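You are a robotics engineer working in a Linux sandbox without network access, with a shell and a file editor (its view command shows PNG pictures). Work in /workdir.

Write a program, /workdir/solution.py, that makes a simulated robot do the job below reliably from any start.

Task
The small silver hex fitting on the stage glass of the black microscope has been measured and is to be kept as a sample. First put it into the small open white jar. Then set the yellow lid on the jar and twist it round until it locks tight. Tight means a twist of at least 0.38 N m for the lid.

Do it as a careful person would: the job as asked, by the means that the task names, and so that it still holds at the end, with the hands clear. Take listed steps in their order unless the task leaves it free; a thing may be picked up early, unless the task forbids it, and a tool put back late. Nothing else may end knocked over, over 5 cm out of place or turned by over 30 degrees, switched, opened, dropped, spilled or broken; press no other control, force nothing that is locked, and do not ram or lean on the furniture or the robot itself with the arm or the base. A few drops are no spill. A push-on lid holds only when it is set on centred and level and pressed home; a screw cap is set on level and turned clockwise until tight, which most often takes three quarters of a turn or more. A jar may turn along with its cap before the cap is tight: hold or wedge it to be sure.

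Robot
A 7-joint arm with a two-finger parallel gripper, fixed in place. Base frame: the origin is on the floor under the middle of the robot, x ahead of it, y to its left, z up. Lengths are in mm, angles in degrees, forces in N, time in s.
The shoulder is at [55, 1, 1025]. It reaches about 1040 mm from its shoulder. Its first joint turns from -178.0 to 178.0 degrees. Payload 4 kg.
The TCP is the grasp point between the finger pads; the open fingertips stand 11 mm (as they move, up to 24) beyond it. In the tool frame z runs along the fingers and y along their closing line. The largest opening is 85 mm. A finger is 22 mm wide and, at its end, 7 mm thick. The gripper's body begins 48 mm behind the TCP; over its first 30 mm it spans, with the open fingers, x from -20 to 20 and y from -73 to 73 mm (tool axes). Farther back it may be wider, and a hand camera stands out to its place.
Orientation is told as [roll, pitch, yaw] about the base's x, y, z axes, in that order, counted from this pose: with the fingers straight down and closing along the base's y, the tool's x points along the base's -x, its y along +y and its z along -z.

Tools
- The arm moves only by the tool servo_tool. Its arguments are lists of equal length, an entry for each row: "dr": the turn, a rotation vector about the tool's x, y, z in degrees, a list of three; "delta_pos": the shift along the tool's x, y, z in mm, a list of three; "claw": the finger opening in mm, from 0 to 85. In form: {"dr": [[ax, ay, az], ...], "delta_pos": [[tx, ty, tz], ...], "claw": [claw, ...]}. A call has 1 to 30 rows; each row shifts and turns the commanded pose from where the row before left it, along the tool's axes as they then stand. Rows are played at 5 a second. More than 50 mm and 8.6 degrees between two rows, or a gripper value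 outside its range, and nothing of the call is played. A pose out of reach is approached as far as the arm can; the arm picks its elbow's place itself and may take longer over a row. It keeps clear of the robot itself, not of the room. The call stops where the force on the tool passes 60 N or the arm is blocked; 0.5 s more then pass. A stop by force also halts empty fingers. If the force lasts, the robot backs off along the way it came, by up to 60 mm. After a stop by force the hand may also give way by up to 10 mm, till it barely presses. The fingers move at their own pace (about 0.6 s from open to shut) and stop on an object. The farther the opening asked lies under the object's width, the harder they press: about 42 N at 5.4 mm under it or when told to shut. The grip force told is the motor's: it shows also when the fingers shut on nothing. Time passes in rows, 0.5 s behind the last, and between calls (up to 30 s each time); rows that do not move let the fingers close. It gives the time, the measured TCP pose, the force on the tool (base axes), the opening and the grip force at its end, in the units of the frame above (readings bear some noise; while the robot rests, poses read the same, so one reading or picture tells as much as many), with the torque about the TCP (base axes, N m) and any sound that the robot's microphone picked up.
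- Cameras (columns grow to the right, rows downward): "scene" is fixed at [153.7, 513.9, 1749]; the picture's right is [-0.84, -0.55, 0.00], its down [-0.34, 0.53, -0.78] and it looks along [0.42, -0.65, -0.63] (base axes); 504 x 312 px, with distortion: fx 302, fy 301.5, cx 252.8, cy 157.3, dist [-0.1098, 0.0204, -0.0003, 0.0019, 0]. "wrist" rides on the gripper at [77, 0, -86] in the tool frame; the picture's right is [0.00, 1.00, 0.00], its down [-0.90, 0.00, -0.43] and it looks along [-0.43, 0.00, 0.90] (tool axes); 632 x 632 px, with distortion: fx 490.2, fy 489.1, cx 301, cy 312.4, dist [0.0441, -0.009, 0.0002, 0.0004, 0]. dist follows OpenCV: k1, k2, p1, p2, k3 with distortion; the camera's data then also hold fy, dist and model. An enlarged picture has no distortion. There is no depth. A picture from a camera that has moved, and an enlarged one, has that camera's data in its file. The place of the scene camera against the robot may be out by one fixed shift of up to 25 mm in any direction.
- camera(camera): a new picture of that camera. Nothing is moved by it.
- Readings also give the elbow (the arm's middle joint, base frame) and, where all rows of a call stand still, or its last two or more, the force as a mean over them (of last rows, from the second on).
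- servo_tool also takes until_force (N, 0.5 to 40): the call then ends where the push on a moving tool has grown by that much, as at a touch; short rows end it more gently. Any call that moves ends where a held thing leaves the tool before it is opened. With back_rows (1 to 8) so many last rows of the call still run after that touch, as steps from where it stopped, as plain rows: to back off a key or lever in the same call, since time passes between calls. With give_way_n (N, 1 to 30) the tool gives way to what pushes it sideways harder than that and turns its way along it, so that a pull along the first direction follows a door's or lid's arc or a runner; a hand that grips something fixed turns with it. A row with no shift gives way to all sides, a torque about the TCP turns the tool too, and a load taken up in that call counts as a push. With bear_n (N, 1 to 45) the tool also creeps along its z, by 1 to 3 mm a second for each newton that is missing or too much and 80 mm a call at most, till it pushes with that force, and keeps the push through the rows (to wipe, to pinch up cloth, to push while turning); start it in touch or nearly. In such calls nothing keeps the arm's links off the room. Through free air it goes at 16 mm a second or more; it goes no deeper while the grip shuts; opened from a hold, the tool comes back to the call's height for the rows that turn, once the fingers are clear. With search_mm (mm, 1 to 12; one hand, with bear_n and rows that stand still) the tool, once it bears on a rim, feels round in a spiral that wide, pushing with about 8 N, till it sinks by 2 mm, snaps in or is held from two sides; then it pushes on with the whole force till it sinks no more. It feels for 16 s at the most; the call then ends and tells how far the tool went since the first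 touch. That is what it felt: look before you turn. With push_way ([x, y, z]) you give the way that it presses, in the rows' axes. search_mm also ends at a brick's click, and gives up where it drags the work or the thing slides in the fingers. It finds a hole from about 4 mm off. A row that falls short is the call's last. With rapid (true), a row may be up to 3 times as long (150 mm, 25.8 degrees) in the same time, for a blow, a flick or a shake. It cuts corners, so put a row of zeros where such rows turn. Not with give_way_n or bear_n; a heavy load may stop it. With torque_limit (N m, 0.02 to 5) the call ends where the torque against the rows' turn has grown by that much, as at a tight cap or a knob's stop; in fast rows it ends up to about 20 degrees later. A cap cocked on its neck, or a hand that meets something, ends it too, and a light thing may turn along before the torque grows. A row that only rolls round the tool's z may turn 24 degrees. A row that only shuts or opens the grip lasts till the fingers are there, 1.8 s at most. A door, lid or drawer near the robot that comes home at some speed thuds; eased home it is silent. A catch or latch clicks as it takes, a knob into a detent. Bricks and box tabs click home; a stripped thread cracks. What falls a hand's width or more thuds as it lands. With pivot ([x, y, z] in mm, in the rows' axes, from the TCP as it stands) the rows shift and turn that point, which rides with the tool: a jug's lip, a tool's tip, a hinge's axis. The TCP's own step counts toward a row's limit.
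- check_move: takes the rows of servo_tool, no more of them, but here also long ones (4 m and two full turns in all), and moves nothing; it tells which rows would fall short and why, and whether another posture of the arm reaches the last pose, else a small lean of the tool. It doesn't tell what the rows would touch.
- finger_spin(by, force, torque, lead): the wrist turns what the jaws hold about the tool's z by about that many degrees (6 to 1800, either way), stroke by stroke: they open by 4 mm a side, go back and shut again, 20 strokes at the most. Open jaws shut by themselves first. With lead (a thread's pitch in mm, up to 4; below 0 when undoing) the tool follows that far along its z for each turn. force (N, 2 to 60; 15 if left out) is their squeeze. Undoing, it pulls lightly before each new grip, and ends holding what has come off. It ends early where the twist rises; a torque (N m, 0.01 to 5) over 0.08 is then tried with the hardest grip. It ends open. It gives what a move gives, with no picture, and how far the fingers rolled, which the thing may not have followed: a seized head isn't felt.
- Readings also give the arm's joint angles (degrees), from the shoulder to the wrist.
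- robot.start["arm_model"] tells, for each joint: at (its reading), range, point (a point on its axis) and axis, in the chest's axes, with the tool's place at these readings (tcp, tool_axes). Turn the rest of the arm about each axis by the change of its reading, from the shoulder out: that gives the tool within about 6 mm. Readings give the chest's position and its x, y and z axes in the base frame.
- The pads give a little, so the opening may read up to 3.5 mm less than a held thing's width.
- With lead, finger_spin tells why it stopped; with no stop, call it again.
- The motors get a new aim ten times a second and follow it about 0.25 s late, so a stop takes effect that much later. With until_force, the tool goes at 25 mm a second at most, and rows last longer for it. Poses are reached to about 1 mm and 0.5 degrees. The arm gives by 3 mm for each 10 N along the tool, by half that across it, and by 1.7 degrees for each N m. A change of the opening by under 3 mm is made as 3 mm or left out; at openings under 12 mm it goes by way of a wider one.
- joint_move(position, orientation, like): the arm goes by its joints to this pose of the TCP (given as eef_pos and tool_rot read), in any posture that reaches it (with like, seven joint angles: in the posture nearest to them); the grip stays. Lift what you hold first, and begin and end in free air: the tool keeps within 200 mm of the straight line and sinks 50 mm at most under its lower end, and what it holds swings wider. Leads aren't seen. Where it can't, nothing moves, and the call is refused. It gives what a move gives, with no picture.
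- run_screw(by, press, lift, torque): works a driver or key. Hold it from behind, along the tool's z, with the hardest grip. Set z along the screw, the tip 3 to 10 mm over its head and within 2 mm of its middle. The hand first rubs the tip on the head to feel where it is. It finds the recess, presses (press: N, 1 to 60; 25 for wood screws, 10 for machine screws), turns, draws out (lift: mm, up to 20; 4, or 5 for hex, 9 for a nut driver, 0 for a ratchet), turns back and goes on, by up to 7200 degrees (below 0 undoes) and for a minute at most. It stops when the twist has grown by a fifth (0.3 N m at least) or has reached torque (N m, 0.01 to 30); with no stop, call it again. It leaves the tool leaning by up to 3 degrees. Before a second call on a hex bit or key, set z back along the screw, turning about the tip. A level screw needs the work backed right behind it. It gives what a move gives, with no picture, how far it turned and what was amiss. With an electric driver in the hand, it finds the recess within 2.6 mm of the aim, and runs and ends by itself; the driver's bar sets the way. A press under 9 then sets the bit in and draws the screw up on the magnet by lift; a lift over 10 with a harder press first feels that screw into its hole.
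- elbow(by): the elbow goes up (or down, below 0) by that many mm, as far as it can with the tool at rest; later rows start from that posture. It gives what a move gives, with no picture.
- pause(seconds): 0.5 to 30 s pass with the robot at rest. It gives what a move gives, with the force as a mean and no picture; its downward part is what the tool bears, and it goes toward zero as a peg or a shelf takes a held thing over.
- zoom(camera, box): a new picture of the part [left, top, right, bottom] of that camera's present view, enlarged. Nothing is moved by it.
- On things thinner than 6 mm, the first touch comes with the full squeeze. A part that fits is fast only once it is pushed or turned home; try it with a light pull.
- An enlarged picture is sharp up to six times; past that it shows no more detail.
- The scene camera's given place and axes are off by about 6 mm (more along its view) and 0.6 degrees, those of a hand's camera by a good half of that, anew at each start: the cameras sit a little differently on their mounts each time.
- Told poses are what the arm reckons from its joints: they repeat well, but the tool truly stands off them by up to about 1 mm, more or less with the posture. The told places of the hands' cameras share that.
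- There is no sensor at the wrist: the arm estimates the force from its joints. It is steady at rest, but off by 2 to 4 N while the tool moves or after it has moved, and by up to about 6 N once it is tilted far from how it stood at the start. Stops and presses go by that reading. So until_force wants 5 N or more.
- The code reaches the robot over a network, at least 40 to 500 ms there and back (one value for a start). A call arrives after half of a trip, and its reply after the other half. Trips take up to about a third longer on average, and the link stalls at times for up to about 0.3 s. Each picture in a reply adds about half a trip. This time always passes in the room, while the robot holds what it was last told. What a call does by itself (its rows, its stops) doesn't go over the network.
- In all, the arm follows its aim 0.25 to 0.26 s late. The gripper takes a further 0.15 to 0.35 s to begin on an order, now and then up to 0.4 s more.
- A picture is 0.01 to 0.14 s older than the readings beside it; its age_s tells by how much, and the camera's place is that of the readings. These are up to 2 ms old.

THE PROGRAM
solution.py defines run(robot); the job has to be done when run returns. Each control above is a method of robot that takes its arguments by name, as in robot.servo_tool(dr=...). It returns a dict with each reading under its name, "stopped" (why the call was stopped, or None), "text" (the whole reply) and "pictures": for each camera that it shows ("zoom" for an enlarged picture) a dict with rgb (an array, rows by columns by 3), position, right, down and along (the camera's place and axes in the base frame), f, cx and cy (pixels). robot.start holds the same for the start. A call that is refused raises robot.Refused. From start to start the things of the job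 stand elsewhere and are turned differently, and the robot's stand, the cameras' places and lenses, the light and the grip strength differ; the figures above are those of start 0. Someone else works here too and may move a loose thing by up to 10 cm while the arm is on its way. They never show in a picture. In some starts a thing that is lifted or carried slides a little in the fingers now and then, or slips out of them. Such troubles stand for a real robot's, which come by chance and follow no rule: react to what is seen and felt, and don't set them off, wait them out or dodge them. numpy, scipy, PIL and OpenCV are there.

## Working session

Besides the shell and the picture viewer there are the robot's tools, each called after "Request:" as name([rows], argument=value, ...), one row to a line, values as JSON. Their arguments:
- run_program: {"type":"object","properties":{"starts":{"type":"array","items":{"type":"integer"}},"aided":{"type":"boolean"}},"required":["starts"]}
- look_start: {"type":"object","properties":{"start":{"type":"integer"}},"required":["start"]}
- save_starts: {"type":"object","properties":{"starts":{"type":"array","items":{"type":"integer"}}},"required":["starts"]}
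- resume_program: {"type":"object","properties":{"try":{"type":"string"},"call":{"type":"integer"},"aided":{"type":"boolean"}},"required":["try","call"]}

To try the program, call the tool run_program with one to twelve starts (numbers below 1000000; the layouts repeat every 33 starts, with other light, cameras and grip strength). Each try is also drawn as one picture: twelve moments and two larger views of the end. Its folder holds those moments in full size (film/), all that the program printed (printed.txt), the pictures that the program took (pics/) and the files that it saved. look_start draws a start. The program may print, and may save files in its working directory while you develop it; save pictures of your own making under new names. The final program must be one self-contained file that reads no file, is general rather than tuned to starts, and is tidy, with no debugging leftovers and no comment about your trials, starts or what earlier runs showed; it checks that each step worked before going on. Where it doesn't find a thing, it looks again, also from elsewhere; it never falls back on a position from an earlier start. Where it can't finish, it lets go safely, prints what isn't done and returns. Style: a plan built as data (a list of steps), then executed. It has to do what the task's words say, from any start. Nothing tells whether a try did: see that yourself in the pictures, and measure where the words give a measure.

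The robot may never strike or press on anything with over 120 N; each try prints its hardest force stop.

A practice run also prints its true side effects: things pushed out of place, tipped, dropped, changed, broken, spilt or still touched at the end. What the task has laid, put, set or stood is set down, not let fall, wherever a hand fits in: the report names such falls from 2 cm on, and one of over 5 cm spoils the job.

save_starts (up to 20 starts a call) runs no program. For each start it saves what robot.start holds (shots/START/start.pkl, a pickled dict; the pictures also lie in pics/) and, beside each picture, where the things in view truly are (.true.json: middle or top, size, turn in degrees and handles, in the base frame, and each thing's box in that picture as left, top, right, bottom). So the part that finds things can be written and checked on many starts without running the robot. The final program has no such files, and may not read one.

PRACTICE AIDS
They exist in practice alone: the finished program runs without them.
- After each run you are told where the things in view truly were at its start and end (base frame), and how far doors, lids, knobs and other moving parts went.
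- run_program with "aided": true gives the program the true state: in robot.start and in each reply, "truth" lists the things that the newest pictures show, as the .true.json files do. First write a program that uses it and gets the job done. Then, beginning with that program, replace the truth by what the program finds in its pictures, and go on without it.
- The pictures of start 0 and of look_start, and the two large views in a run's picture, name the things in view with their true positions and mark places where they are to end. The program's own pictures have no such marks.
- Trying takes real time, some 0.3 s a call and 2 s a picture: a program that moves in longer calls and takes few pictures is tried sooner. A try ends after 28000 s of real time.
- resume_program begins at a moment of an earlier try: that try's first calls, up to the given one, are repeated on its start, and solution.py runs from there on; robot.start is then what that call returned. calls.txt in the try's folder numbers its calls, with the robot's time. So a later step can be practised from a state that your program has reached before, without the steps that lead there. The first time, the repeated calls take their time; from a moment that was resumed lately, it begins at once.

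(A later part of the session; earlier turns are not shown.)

```bash
cd /workdir && cat src/c_view.py
```

```text
class View:
    """A picture and its camera. For the wrist camera, mount is its error in the tool frame: shift and turn."""

    def __init__(self, picture, hand=None, gap=None, mount=np.zeros(6)):
        self.picture, self.hand, self.gap = picture, hand, gap
        self.focal = np.array([picture["f"], picture.get("fy", picture["f"])])
        self.middle = np.array([picture["cx"], picture["cy"]])
        self.lens = np.array(picture.get("dist", np.zeros(5)), float)
        self.remount(mount)
        rgb = picture["rgb"].astype(np.float32)
        self.light = np.log(rgb.mean(2) + 10)
        yellow = np.log((rgb[..., 1] + 10) / (rgb[..., 2] + 10))
        self.yellow = yellow - np.median(yellow)
        self.hidden = np.zeros(self.light.shape, np.float32)
        if hand is not None:
            for part in finger_parts(gap):
                outline = cv2.convexHull(self.project(hand.p + part @ hand.R.T).clip(-3000, 3000).astype(np.int32))
                cv2.fillConvexPoly(self.hidden, outline, np.nan)

    def remount(self, mount):
        self.position = np.array(self.picture["position"], float)
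        self.axes = np.column_stack([self.picture[name] for name in ("right", "down", "along")])
        if self.hand is not None:
            self.position = self.position + self.hand.R @ mount[:3]
            self.axes = turned(self.hand.R @ mount[3:]) @ self.axes

    def project(self, points):
        ray = (points - self.position) @ self.axes
        x, y = np.moveaxis(np.clip(ray[..., :2] / np.maximum(ray[..., 2:], 1e-3), -9, 9), -1, 0)
        k1, k2, p1, p2, _ = self.lens
        r2 = np.minimum(x * x + y * y, 1.6)
        gain = 1 + k1 * r2 + k2 * r2 * r2
        bent = np.stack([x * gain + 2 * p1 * x * y + p2 * (r2 + 2 * x * x),
                         y * gain + 2 * p2 * x * y + p1 * (r2 + 2 * y * y)], -1)
        return self.middle + self.focal * bent

    def on_level(self, pixels, z):
        """Where the rays of these pixels meet the level z."""
        flat = ((np.asarray(pixels, float) - self.middle) / self.focal).reshape(-1, 1, 2)
        flat = cv2.undistortPoints(flat, np.eye(3), self.lens)[:, 0]
        rays = np.column_stack([flat, np.ones(len(flat))]) @ self.axes.T
        return self.position + rays * (z - self.position[2]) / rays[:, 2:]

    def sample(self, image, points):
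        """The image's values at these points of the room; NaN where they are out of sight."""
        u, v = np.moveaxis(self.project(points), -1, 0)
        return map_coordinates(image + self.hidden, [v, u], order=1, cval=np.nan)


def average(values, least=0.5):
    """The mean along the last axis of what is in sight; NaN where too little of it is."""
    seen = np.isfinite(values)
    mean = np.where(seen, values, 0).sum(-1) / np.maximum(seen.sum(-1), 1)
    return np.where(seen.mean(-1) >= least, mean, np.nan)


def grid(centre, spans, steps):
    axes = [c + np.arange(-span, span + step / 2, step) for c, span, step in zip(centre, spans, steps)]
    return np.stack(np.meshgrid(*axes, indexing="ij"), -1)


def search(score, centre, spans, steps, refinements=0):
    """The best place on a grid, then on ever finer ones round it, and its score."""
    steps = np.array(steps, float)
    for _ in range(refinements + 1):
        places = grid(centre, spans, steps).reshape(-1, len(steps))
        scores = np.concatenate([score(places[k:k + 4000]) for k in range(0, len(places), 4000)])
        scores = np.nan_to_num(scores, nan=-9.0)
        centre, spans, steps = places[scores.argmax()], steps, steps / 3
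    return centre, float(scores.max())


def placed(shape, places):
    """Copies of a shape's points at places (x, y) or (x, y, yaw)."""
    yaw = np.radians(places[:, 2:3]) if places.shape[1] > 2 else np.zeros((len(places), 1))
    c, s, (x, y, z) = np.cos(yaw), np.sin(yaw), shape.T
    return np.stack([places[:, :1] + c * x - s * y, places[:, 1:2] + s * x + c * y, z + 0 * c], -1)


def square(half, z, count):
    along = np.linspace(-0.85, 0.85, count) * GLASS_HALF
    return np.array([p for a in along for side in (-half, half) for p in ((a, side, z), (side, a, z))])


def find_glass(view, shoulder):
    """The microscope's frame, from the light square of glass on the black stage; or None."""
    pane = at_level(grid((0, 0), (55, 55), (27.5, 27.5)), GLASS_Z)
    wings = at_level(grid((0, 0), (100, 195), (20, 15)), GLASS_Z)
    wings = wings[abs(wings[:, 1]) > 125]

    def light(shape, places):
        return view.sample(view.light, placed(shape, places))

    def contrast(places):
        glass, black = light(pane, places), light(square(97, GLASS_Z, 6), places)
        spread = sum(average(abs(part - average(part)[:, None])) for part in (glass, black))
        return average(glass, 0.7) - average(black, 0.7) - 1.5 * spread

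    def edges(width):
        inside, outside = square(GLASS_HALF - width, GLASS_Z, 12), square(GLASS_HALF + width, GLASS_Z, 12)
        return lambda places: average(np.clip(light(inside, places) - light(outside, places), -0.6, 0.6), 0.8)

    place, score = search(contrast, (*shoulder[:2], 0), (1000, 1000, 30), (20, 20, 30))
    place, _ = search(edges(8), place, (28, 28, 45), (4, 4, 3))
    place, sharpness = search(edges(2.5), place, (8, 8, 4), (1.6, 1.6, 1), 2)
    view.debug = (score, sharpness)
    if score < 0.25 or sharpness < 0.33:
        return None
    ahead = bearing(at(place, 0) - shoulder)
    ways = np.array([(*place[:2], ahead + wrap(place[2] + turn - ahead, 180)) for turn in (0, 90)])
    tone = np.nanmedian(light(square(97, GLASS_Z, 6), ways))
    unlike_stage = np.nan_to_num(average(np.minimum(abs(light(wings, ways) - tone), 0.7), 0.2), nan=0.3)
    view.debug += tuple(unlike_stage)
    way = ways[np.argmin(unlike_stage + 0.004 * abs(ways[:, 2] - ahead))]
    return Site(way[:2], way[2])


def find_jar(view, near, reach):
    """The middle of the open jar's rim, from the white rim, the dark mouth and the orange band; or None."""
    facing = bearing(view.position - near)
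    front = circle(1.0, 24)[np.cos(np.radians(np.arange(24) * 15 - facing)) > 0.2]

    def ring(image, radius, places, count=24):
        return view.sample(image, placed(circle(radius, count) + UP * RIM_Z, places))

    def looks(places):
        mouth = average(ring(view.light, 19.5, places)) - average(ring(view.light, 11, places, 8))
        band = average(view.sample(view.yellow, placed(front * 22.5 + UP * (RIM_Z - 14), places)))
        band = band - average(ring(view.yellow, 16, places, 8))
        return np.minimum(mouth, 2.5 * band)

    def rim(places):
        top = ring(view.light, 19.5, places, 60)
        return average(np.clip(2 * top - ring(view.light, 17.3, places, 60) - ring(view.light, 21.7, places, 60),
                               -0.8, 0.8), 0.3)

    place, score = search(looks, near[:2], (reach, reach), (2.5, 2.5))
    place, sharpness = search(rim, place, (5, 5), (0.8, 0.8), 2)
    view.debug = (score, sharpness)
    return at(place, RIM_Z) if score > 0.4 and sharpness > 0.25 else None


def lid_outline(view, middles, axis, width):
    """How sharply yellow ends at the outline of a lid with this axis, for each of these middles."""
    across = unit(np.cross(axis, view.axes[:, 0]))
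    out = circle(1.0, 48) @ np.array([across, np.cross(axis, across), axis])
    facing = out @ (view.position - middles.mean(0)) > LID_R
    edge = middles[:, None] + np.where(facing, -LID_H / 2, LID_H / 2)[:, None] * axis
    inside, outside = (view.sample(view.yellow, edge + out * (LID_R + d)) for d in (-width, width))
    return average(np.clip(inside - outside, -0.7, 0.7), 0.35)


def find_lid(view, near, reach, top):
    """The middle of the lid, lying level with its top at this height; or None."""
    def disc(places):
        inside = view.sample(view.yellow, placed(np.vstack([circle(17, 8), circle(7, 3)]) + UP * top, places))
        return average(np.minimum(inside, 0.8), 0.7)

    def outline(width):
        return lambda places: lid_outline(view, at_level(places, top - LID_H / 2), UP, width)

    place, yellow = search(disc, near[:2], (reach, reach), (5, 5))
    place, _ = search(outline(4), place, (20, 20), (2, 2))
    place, sharpness = search(outline(1.2), place, (4, 4), (0.8, 0.8), 2)
    view.debug = (yellow, sharpness)
    return at(place, top - LID_H / 2) if yellow > 0.5 and sharpness > 0.2 else None


def fitting_edges(axes, sight):
    """Points on the edges of a fitting with these axes that are seen from this direction, and the ways across
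    the edges; the points are counted from the middle of its foot."""
    sight = axes.T @ unit(sight)
    corners, side = circle(HEX_R, 6), unit(np.cross(UP, sight) + 1e-6) * STUB_R
    lines = [(corners[k - 1] + z * UP, corners[k] + z * UP) for k in range(6) for z in (0, HEX_H)]
    lines += [(corner, corner + HEX_H * UP) for corner in corners]
    lines += [(s * side + z * UP, s * side + (z + 9) * UP) for s in (-1, 1) for z in (HEX_H, HEX_H + 9)]
    points = [a + (b - a) * t for a, b in lines for t in (0.2, 0.4, 0.6, 0.8)]
    along = [b - a for a, b in lines for _ in range(4)]
    for radius, z, count in ((STUB_R - 0.3, FITTING_H, 24), (BORE_R, FITTING_H, 12), (STUB_R, HEX_H, 20),
                             (BORE_R, 0, 12)):
        points += list(circle(radius, count) + z * UP)
        along += list(np.cross(UP, circle(1, count)))
    points, across = np.array(points), np.cross(along, sight)
    ray = points[:, None] + np.arange(1, 36)[:, None] * sight
    flats = (ray @ (circle(1, 12)[1::2]).T).max(-1)
    radius, z = np.hypot(ray[..., 0], ray[..., 1]), ray[..., 2]
    solid = (z > 0.2) & ((flats < 12.7) & (z < HEX_H - 0.2) | (radius < STUB_R - 0.5) & (z < FITTING_H - 0.2))
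    seen = ~solid.any(1)
    across = across / np.maximum(np.linalg.norm(across, axis=1, keepdims=True), 1e-6)
    return points[seen] @ axes.T, across[seen] @ axes.T


def fitting_outline(view, feet, axes, width):
    """How sharp the picture is along the edges of a fitting with these axes, for each of these feet."""
    points, across = fitting_edges(axes, view.position - feet.mean(0))
    one, other = (view.sample(view.light, feet[:, None] + points + d * across) for d in (-width, width))
    return average(np.minimum(abs(one - other), 0.4), 0.4)


def fit_fitting(view, axes, foot, plane, reach, step, width, spins, refinements=0):
    """The best score and pose of a fitting, shifted from this foot in a plane and spun about its own axis."""
    fits = []
    for spin in spins:
        spun = axes @ turned(UP * spin)
        shift, score = search(lambda shifts: fitting_outline(view, foot + shifts @ plane, spun, width),
                              (0, 0), (reach, reach), (step, step), refinements)
        fits.append((score, Pose(foot + shift @ plane, spun)))
    return max(fits, key=lambda fit: fit[0])


def find_standing_fitting(view, near, reach):
    """The pose of the fitting's foot, standing on the level of near; or None."""
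    level = np.eye(3)[:2]
    _, pose = fit_fitting(view, np.eye(3), near, level, reach, 2.0, 1.6, (0, 30))
    score, pose = fit_fitting(view, np.eye(3), pose.p, level, 4, 0.8, 0.8, range(0, 60, 10), 1)
    view.debug = (score,)
    return pose if score > 0.15 else None


def find_held_fitting(view, expected):
    """The pose of the fitting between the fingers, where it may have slid or swung from the expected one."""
    hand, grip = view.hand, expected.p + expected.R[:, 2] * GRIP_ON_STUB
    plane, fits = hand.R[:, [0, 2]].T, []
    for swing in range(-30, 31, 5):
        axes = turned(hand.R[:, 1] * swing) @ expected.R
        score, pose = fit_fitting(view, axes, grip - axes[:, 2] * GRIP_ON_STUB, plane, 10, 1.0, 0.9, (0, 20, 40))
        fits.append((score - 0.0004 * abs(swing) - 0.001 * np.linalg.norm(pose.p - expected.p), pose))
    pose = max(fits, key=lambda fit: fit[0])[1]
    score, pose = fit_fitting(view, pose.R, pose.p, plane, 1.5, 0.5, 0.6, (-10, -5, 0, 5, 10))
    view.debug = (score,)
    return pose if score > 0.12 else None


def find_held_lid(view, expected):
    """The lid's middle and axis between the fingers, where it may have slid or swung; or None."""
    plane, fits = view.hand.R[:, [0, 2]].T, []
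    for swing in range(-24, 25, 2):
        axis = turned(view.hand.R[:, 1] * swing) @ UP
        shift, _ = search(lambda shifts: lid_outline(view, expected + shifts @ plane, axis, 1.5),
                          (0, 0), (12, 12), (1, 1))
        shift, score = search(lambda shifts: lid_outline(view, expected + shifts @ plane, axis, 0.6),
                              shift, (2, 2), (0.4, 0.4))
        fits.append((score - 0.001 * abs(swing) - 0.002 * np.linalg.norm(shift), expected + shift @ plane, axis))
    score, middle, axis = max(fits, key=lambda fit: fit[0])
    view.debug = (score,)
    return (middle, axis) if score > 0.2 else None


def jar_hangs_below(view, lid):
    """Whether the white jar shows under a lid that is seen from the side."""
    front = np.array([toward(bearing(view.position - lid) + a) for a in range(-40, 41, 5)])
    band = view.sample(view.yellow, lid + front * 22.5 - UP * 10.5)
    belly = view.sample(view.light, np.vstack([lid + front * 27.5 - UP * drop for drop in (24, 30, 36)]))
    rough = np.nanmedian(abs(np.diff(belly)))
    view.debug = (np.nanmedian(band), np.nanmedian(belly), rough)
    return np.nanmedian(band) > 0.25


def mount_error(views, centre):
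    """The wrist camera's error on its mount, from how the counter's grain shifts between the views; or None."""
    spots = grid(centre[:2], (200, 200), (1, 1))
    ground = at_level(spots, COUNTER_Z).reshape(*spots.shape[:2], 3)
    maps = [view.sample(view.light - cv2.GaussianBlur(view.light, (0, 0), 12), ground) for view in views]
    pairs = []
    for (i, first), (j, second) in itertools.combinations(enumerate(maps), 2):
        ours, theirs = [], []
        for r, c in itertools.product(range(32, 370, 24), repeat=2):
            patch, field = first[r - 16:r + 17, c - 16:c + 17], second[r - 30:r + 31, c - 30:c + 31]
            if np.isnan(patch).any() or np.isnan(field).any():
                continue
            match = cv2.matchTemplate(field, patch, cv2.TM_CCOEFF_NORMED)
            a, b = np.unravel_index(match.argmax(), match.shape)
            if match[a, b] > 0.7 and 0 < a < 28 and 0 < b < 28:
                shift = [(lo - hi) / (2 * (lo + hi - 2 * peak)) for lo, peak, hi in
                         (match[a - 1:a + 2, b], match[a, b - 1:b + 2])]
                ours.append(ground[r, c])
                theirs.append(ground[r, c] + (a - 14 + shift[0], b - 14 + shift[1], 0))
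        if len(ours) >= 8:
            pairs.append((views[i], views[i].project(np.array(ours)), views[j], views[j].project(np.array(theirs))))

    def misfit(mount):
        for view in views:
            view.remount(mount)
        gaps = [(a.on_level(u, COUNTER_Z) - b.on_level(v, COUNTER_Z))[:, :2].ravel() for a, u, b, v in pairs]
        return np.concatenate(gaps + [mount * (0.1, 0.1, 0.1, 1, 1, 1)])

    if len(pairs) < 3:
        return None
    fit = least_squares(misfit, np.zeros(6), loss="cauchy", f_scale=0.7, x_scale=(1, 1, 1, 0.2, 0.2, 0.2))
    views[0].debug = (len(pairs), len(fit.fun), np.median(abs(fit.fun)))
    return fit.x if np.median(abs(misfit(fit.x))) < 0.7 else None
```

```bash
cd /workdir && cat dev/t1.py && cat dev/lib.py && cat dev/base.py && cat dev/e16.py && cat dev/mos.py dev/lg.sh
```

```text
import pickle,sys,time
def run(robot):
    sys.stdout=open('log.txt','w',buffering=1)
    arm=Arm(robot); k=arm.kinematics; pics=[]; T={}
    def look(tag,cam='wrist'):
        r=robot.camera(camera=cam); pics.append(dict(tag=tag,pic=r['pictures'][cam],pose=tuple(arm.pose),truth=r.get('truth'),gap=arm.gap))
        for t in r.get('truth',[]): T[t['name']]=t
    for t in robot.start.get('truth',[]): T[t['name']]=t
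    def sw(pose):
        t=time.time(); q=k.postures(pose); ok=bool(q) and arm.swing(pose,q[0]); print('swing',ok,np.round(q),arm.joints,round(time.time()-t,1),arm.reading['t'])
    arm.play(between(arm.pose,shifted(arm.pose,UP*70),40,7)); print(arm.pose.p)
    for az in (-20,25,-65,70):
        sw(Pose(at(k.shoulder+toward(az)*340,1280),tool(az,55))); look('hub')
        if az==-20: look('scene','scene')
        if 'measuring microscope stage' in T and az!=-20: break
    arm.grip(0); arm.rest(); print('G',arm.reading['finger_force']); look('shut'); arm.grip(85)
    st=T['measuring microscope stage']; site=Site(st['centre'],bearing(st['axis'])+90)
    az=bearing(site.origin-k.shoulder)
    sw(Pose(at(site.origin-toward(az)*260,1260),tool(az,60))); look('glass')
    c=site.point(-130,410,COUNTER_Z); az=bearing(c-k.shoulder)
    for dh,tilt,d in ((0,25,330),(-60,40,300),(60,15,300),(0,0,260)):
        R=tool(az+dh,tilt); cam=c-R@[-.43,0,.9]*d; pose=Pose(cam-R@[77,0,-86],R)
        print('view',pose.p.round(),k.comfortable(pose),site.clearance([pose],85,CLUTTER_Z))
        if dh==0 and tilt==25: sw(pose)
        else:
            print(arm.can_reach([pose])); arm.move(pose,step=45); print(arm.joints)
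        look('cal')
    pickle.dump((pics,T),open('pics.pkl','wb'))
import glob,pickle,json,time,sys
exec(''.join(open(f).read() for f in sorted(glob.glob('/workdir/src/*.py'))))
np.set_printoptions(precision=2,suppress=True,linewidth=200)
sys.path.insert(0,'/workdir/dev')
from mos import mosaic
def TT(s):
    T={}
    for c in('scene','wrist'):
        for t in json.load(open(f'/workdir/shots/{s}/pics/000_{c}.true.json'))['things']: T.setdefault(t['name'],t)
    return T
def V(p,mount=np.zeros(6)):
    return View(p['pic']) if p['tag']=='scene' else View(p['pic'],Pose(*p['pose']),p['gap'],mount)
SH=np.array([60,0,1025.])
JAR='yellow-lidded specimen jar'; STAGE='measuring microscope stage'; FIT='hex fitting'
import numpy as np, cv2, pickle
from scipy.spatial.transform import Rotation as Rot
R0=np.diag([-1.,1,-1])
def rot_of(rpy): return Rot.from_euler('xyz',rpy,degrees=True).as_matrix()@R0
def rpy_of(R): return Rot.from_matrix(R@R0).as_euler('xyz',degrees=True)
def unit(v): v=np.asarray(v,float); return v/np.linalg.norm(v)
def project(pic,P):
    P=np.asarray(P,float); d=P-pic['position']
    z=d@pic['along']; x=d@pic['right']/z; y=d@pic['down']/z
    k=pic.get('dist')
    if k is not None:
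        r2=x*x+y*y; g=1+k[0]*r2+k[1]*r2**2+k[4]*r2**3
        x,y=x*g+2*k[2]*x*y+k[3]*(r2+2*x*x), y*g+k[2]*(r2+2*y*y)+2*k[3]*x*y
    return np.stack([pic['cx']+pic['f']*x,pic['cy']+pic.get('fy',pic['f'])*y],-1)
def rays(pic,uv):
    uv=np.asarray(uv,float); K=np.array([[pic['f'],0,pic['cx']],[0,pic.get('fy',pic['f']),pic['cy']],[0,0,1]])
    k=pic.get('dist'); k=np.zeros(5) if k is None else np.asarray(k,float)
    n=cv2.undistortPoints(uv.reshape(-1,1,2),K,k).reshape(uv.shape)
    return n[...,:1]*pic['right']+n[...,1:]*pic['down']+pic['along']
def on_plane(pic,uv,z):
    r=rays(pic,uv); return pic['position']+r*((z-pic['position'][2])/r[...,2:])
def rows_to(p,R,p1,R1,step=40,ang=7.5):
    rv=Rot.from_matrix(R.T@R1).as_rotvec()
    n=int(max(1,np.ceil(np.linalg.norm(p1-p)/step),np.ceil(np.degrees(np.linalg.norm(rv))/ang)))
    dr=[];dp=[]
    for i in range(n):
        Ri=R@Rot.from_rotvec(rv*i/n).as_matrix()
        dp.append((Ri.T@(p1-p)/n).tolist()); dr.append(np.degrees(rv/n).tolist())
    return dr,dp
def truth(r,name):
    for t in r.get('truth',[]):
        if t['name']==name: return t
def frame(z,xhint):
    z=unit(z); x=unit(np.asarray(xhint,float)-z*np.dot(xhint,z)); return np.column_stack([x,np.cross(z,x),z])
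class Arm:
    def __init__(s,robot):
        s.robot=robot; s.last=robot.start; s.claw=85; s.n=0
    @property
    def p(s): return np.array(s.last['eef_pos'])
    @property
    def R(s): return rot_of(s.last['tool_rot'])
    def note(s,r):
        s.last=r; print(r['text'].replace('\n',' | ')); return r
    def go(s,p1,R1=None,step=40,ang=7.5,**kw):
        R1=s.R if R1 is None else R1
        dr,dp=rows_to(s.p,s.R,np.asarray(p1,float),R1,step,ang)
        for i in range(0,len(dr),30):
            r=s.note(s.robot.servo_tool(dr=dr[i:i+30],delta_pos=dp[i:i+30],claw=[s.claw]*len(dr[i:i+30]),**kw))
            if r['stopped']: break
        return r
    def grip(s,c,n=1):
        s.claw=c; return s.note(s.robot.servo_tool(dr=[[0,0,0]]*n,delta_pos=[[0,0,0]]*n,claw=[c]*n))
    def keep(s,pic,name):
        pickle.dump(pic,open(name+'.pkl','wb')); return pic
    def look(s,name,cam='wrist'):
        return s.keep(s.robot.camera(camera=cam)['pictures'][cam],name)
    def zoom(s,name,cam,box):
        return s.keep(s.robot.zoom(camera=cam,box=[int(b) for b in box])['pictures']['zoom'],name)
def tool(heading,tilt):
    h,t=np.radians([heading,tilt]); f=np.array([np.cos(h),np.sin(h),0]); up=np.array([0,0,1.])
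    return frame(f*np.sin(t)-up*np.cos(t), f*np.cos(t)+up*np.sin(t))
from scipy.optimize import least_squares
class Kin:
    def __init__(s,st):
        m=st['arm_model']; s.at=np.array(m['at']); s.rng=np.array(m['range']); c=np.array(st['chest position'])
        s.pt=np.array(m['point'])+c; s.ax=np.array([unit(a) for a in m['axis']]); s.tcp=np.array(m['tcp'])+c; s.R=np.array(m['tool_axes']).T
    def fk(s,q):
        R=np.eye(3);t=np.zeros(3);pts=[]
        Rs=Rot.from_rotvec(s.ax*np.radians(np.asarray(q)-s.at)[:,None]).as_matrix()
        for Ri,p in zip(Rs,s.pt):
            pts.append(R@p+t); t=R@(p-Ri@p)+t; R=R@Ri
        return R@s.tcp+t,R@s.R,np.array(pts)
    def ik(s,p,R,q0):
        def res(q):
            a,B,_=s.fk(q); return np.r_[a-p,5*np.degrees(Rot.from_matrix(B@R.T).as_rotvec()),0.02*q[2],0.002*(q-q0)]
        r=least_squares(res,np.clip(q0,s.rng[:,0]+3,s.rng[:,1]-3),bounds=(s.rng[:,0]+2,s.rng[:,1]-2))
        return r.x,np.linalg.norm(r.fun[:6])
def setup(robot):
    import sys; sys.stdout=open('log.txt','w',buffering=1)
    a=Arm(robot); k=Kin(robot.start) if 'arm_model' in robot.start else None
    def jm(p1,R1,q0=np.array([5,0,0,90,0,60,0.])):
        p1=np.asarray(p1,float); q=k.ik(p1,R1,q0)[0] if k else q0
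        a.note(robot.joint_move(position=p1.tolist(),orientation=rpy_of(R1).tolist(),like=q.tolist()))
    def tr():
        r=robot.camera(camera='scene'); print([(t['name'][:3],t['centre'],t.get('yaw'),t.get('tilt'),t.get('foot_top_z'),t.get('now')) for t in r['truth'] if t['name'][:3] in('hex','yel','lid')]); return r
    return a,jm,tr
def extra(a,robot):
    def turn(d,n,dz=0,**kw):
        r=a.last=robot.servo_tool(dr=[[0,0,d/n]]*n,delta_pos=[[0,0,dz/n]]*n,claw=[a.claw]*n,**kw); return r
    def rel():
        r=robot.camera(camera='scene'); j=truth(r,'yellow-lidded specimen jar'); l=truth(r,'lid')
        if j and l: print('#   jar',j['centre'],j['yaw'],j['tilt'],'lid',l['centre'],l['yaw'],'rel',(l['yaw']-j['yaw']+180)%360-180); return np.array(l['centre'])
    def unload():
        F=a.R.T@a.last['wrist_force']
        if np.linalg.norm(F)>4: a.last=robot.servo_tool(dr=[[0,0,0]]*2,delta_pos=[(F*[.075,.075,.15]).tolist()]*2,claw=[a.claw]*2)
    return turn,rel,unload
def run(robot):
    a,jm,tr=setup(robot); a.claw=0; turn,rel,unload=extra(a,robot)
    unload(); c=rel(); a.grip(62)
    a.go([c[0],c[1],1060],tool(0,0)); a.go([c[0],c[1],1060],tool(-45,0)); R=tool(-50,70)
    back=14
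    g=np.array([c[0],c[1],970.5])-R[:,2]*back
    off=g-[c[0],c[1],968]; piv=R.T@-off
    a.go(g-R[:,2]*50,R); a.go(g,R); a.go(g,R); a.grip(0); a.look('w0'); rel(); print('# g',g)
    w=np.array([640,15,968.])+off
    a.go(g+[0,0,10],R); a.go(w+[0,30,10],R); a.go(w+[0,0,2],R); a.go(w+[0,0,2],R)
    def rows(n,shift=(0,0,0),deg=0,**kw):
        R=a.R; dr=[];dp=[]
        for i in range(n):
            dp.append((R.T@np.array(shift)/n).tolist()); dr.append((R.T@[0,0,-deg/n]).tolist()); R=Rot.from_rotvec([0,0,-np.radians(deg/n)]).as_matrix()@R
        dr+=[[0,0,0]]*2; dp+=[[0,0,0]]*2
        return a.note(robot.servo_tool(dr=dr,delta_pos=dp,claw=[0]*(n+2),pivot=piv.tolist(),**kw))
    rows(1); F0=np.array(a.last['mean force']); print('# tare',F0)
    a.go(w+[0,-30,2],R,step=1.5,until_force=6); print('# wall',a.p-off,a.last['wrist_force'])
    def show(n):
        r=a.last; print('#',n,(a.p+a.R@piv).round(1),r['tool_rot'],'F',(r['wrist_force']-F0).round(1),'T',r['ft_torque'],r['finger_gap'],r['stopped'])
    def load(Ft,k=.8,deg=0):
        F=a.last['wrist_force']-F0; e=np.array(Ft)-F; rows(3,-k*e*[.45,.6,.5],deg); show('turn' if deg else 'load')
    load((3,12,12));load((6,22,22)); load((9,34,34)); load((10,34,34));  load((10,34,34)); rel()
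    for i in range(7):
        load((13,35,35),.8,5); rel()
    load((0,0,0),.9); load((0,0,0),1)
    a.go(a.p+[0,10,8]); a.go(w+[0,30,10],R); a.go(g+[0,0,10],R); a.go(g,R); a.grip(62); rel()
import sys,cv2,numpy as np,pickle
def load(f):
    return pickle.load(open(f,'rb'))['rgb'][:,:,::-1].copy() if f.endswith('pkl') else cv2.imread(f)
def mosaic(ims,cols,w,out,labels=None):
    ims=[cv2.resize(i,(w,int(i.shape[0]*w/i.shape[1])),interpolation=cv2.INTER_AREA if i.shape[1]>w else cv2.INTER_CUBIC) for i in ims]
    h=max(i.shape[0] for i in ims)
    ims=[cv2.copyMakeBorder(i,0,h-i.shape[0],0,0,0) for i in ims]
    if labels:
        for i,l in zip(ims,labels): cv2.putText(i,str(l),(3,14),0,.45,(0,0,255),1)
    while len(ims)%cols: ims.append(np.zeros_like(ims[0]))
    cv2.imwrite(out,np.vstack([np.hstack(ims[i:i+cols]) for i in range(0,len(ims),cols)]))
if __name__=='__main__':
    out,cols,w=sys.argv[1],int(sys.argv[2]),int(sys.argv[3])
    mosaic([load(f) for f in sys.argv[4:]],cols,w,out,[f.split('/')[-1] for f in sys.argv[4:]])
sed -E 's/ \| chest position.*//; s/ \| elbow: \[[^]]*\]//; s/ \| joints allow[^]]*\]//; s/finger_//g; s/eef_pos/p/; s/tool_rot/r/; s/wrist_force/F/; s/ft_torque/T/; s/joint angles/q/; s/, /,/g' "$@"
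```

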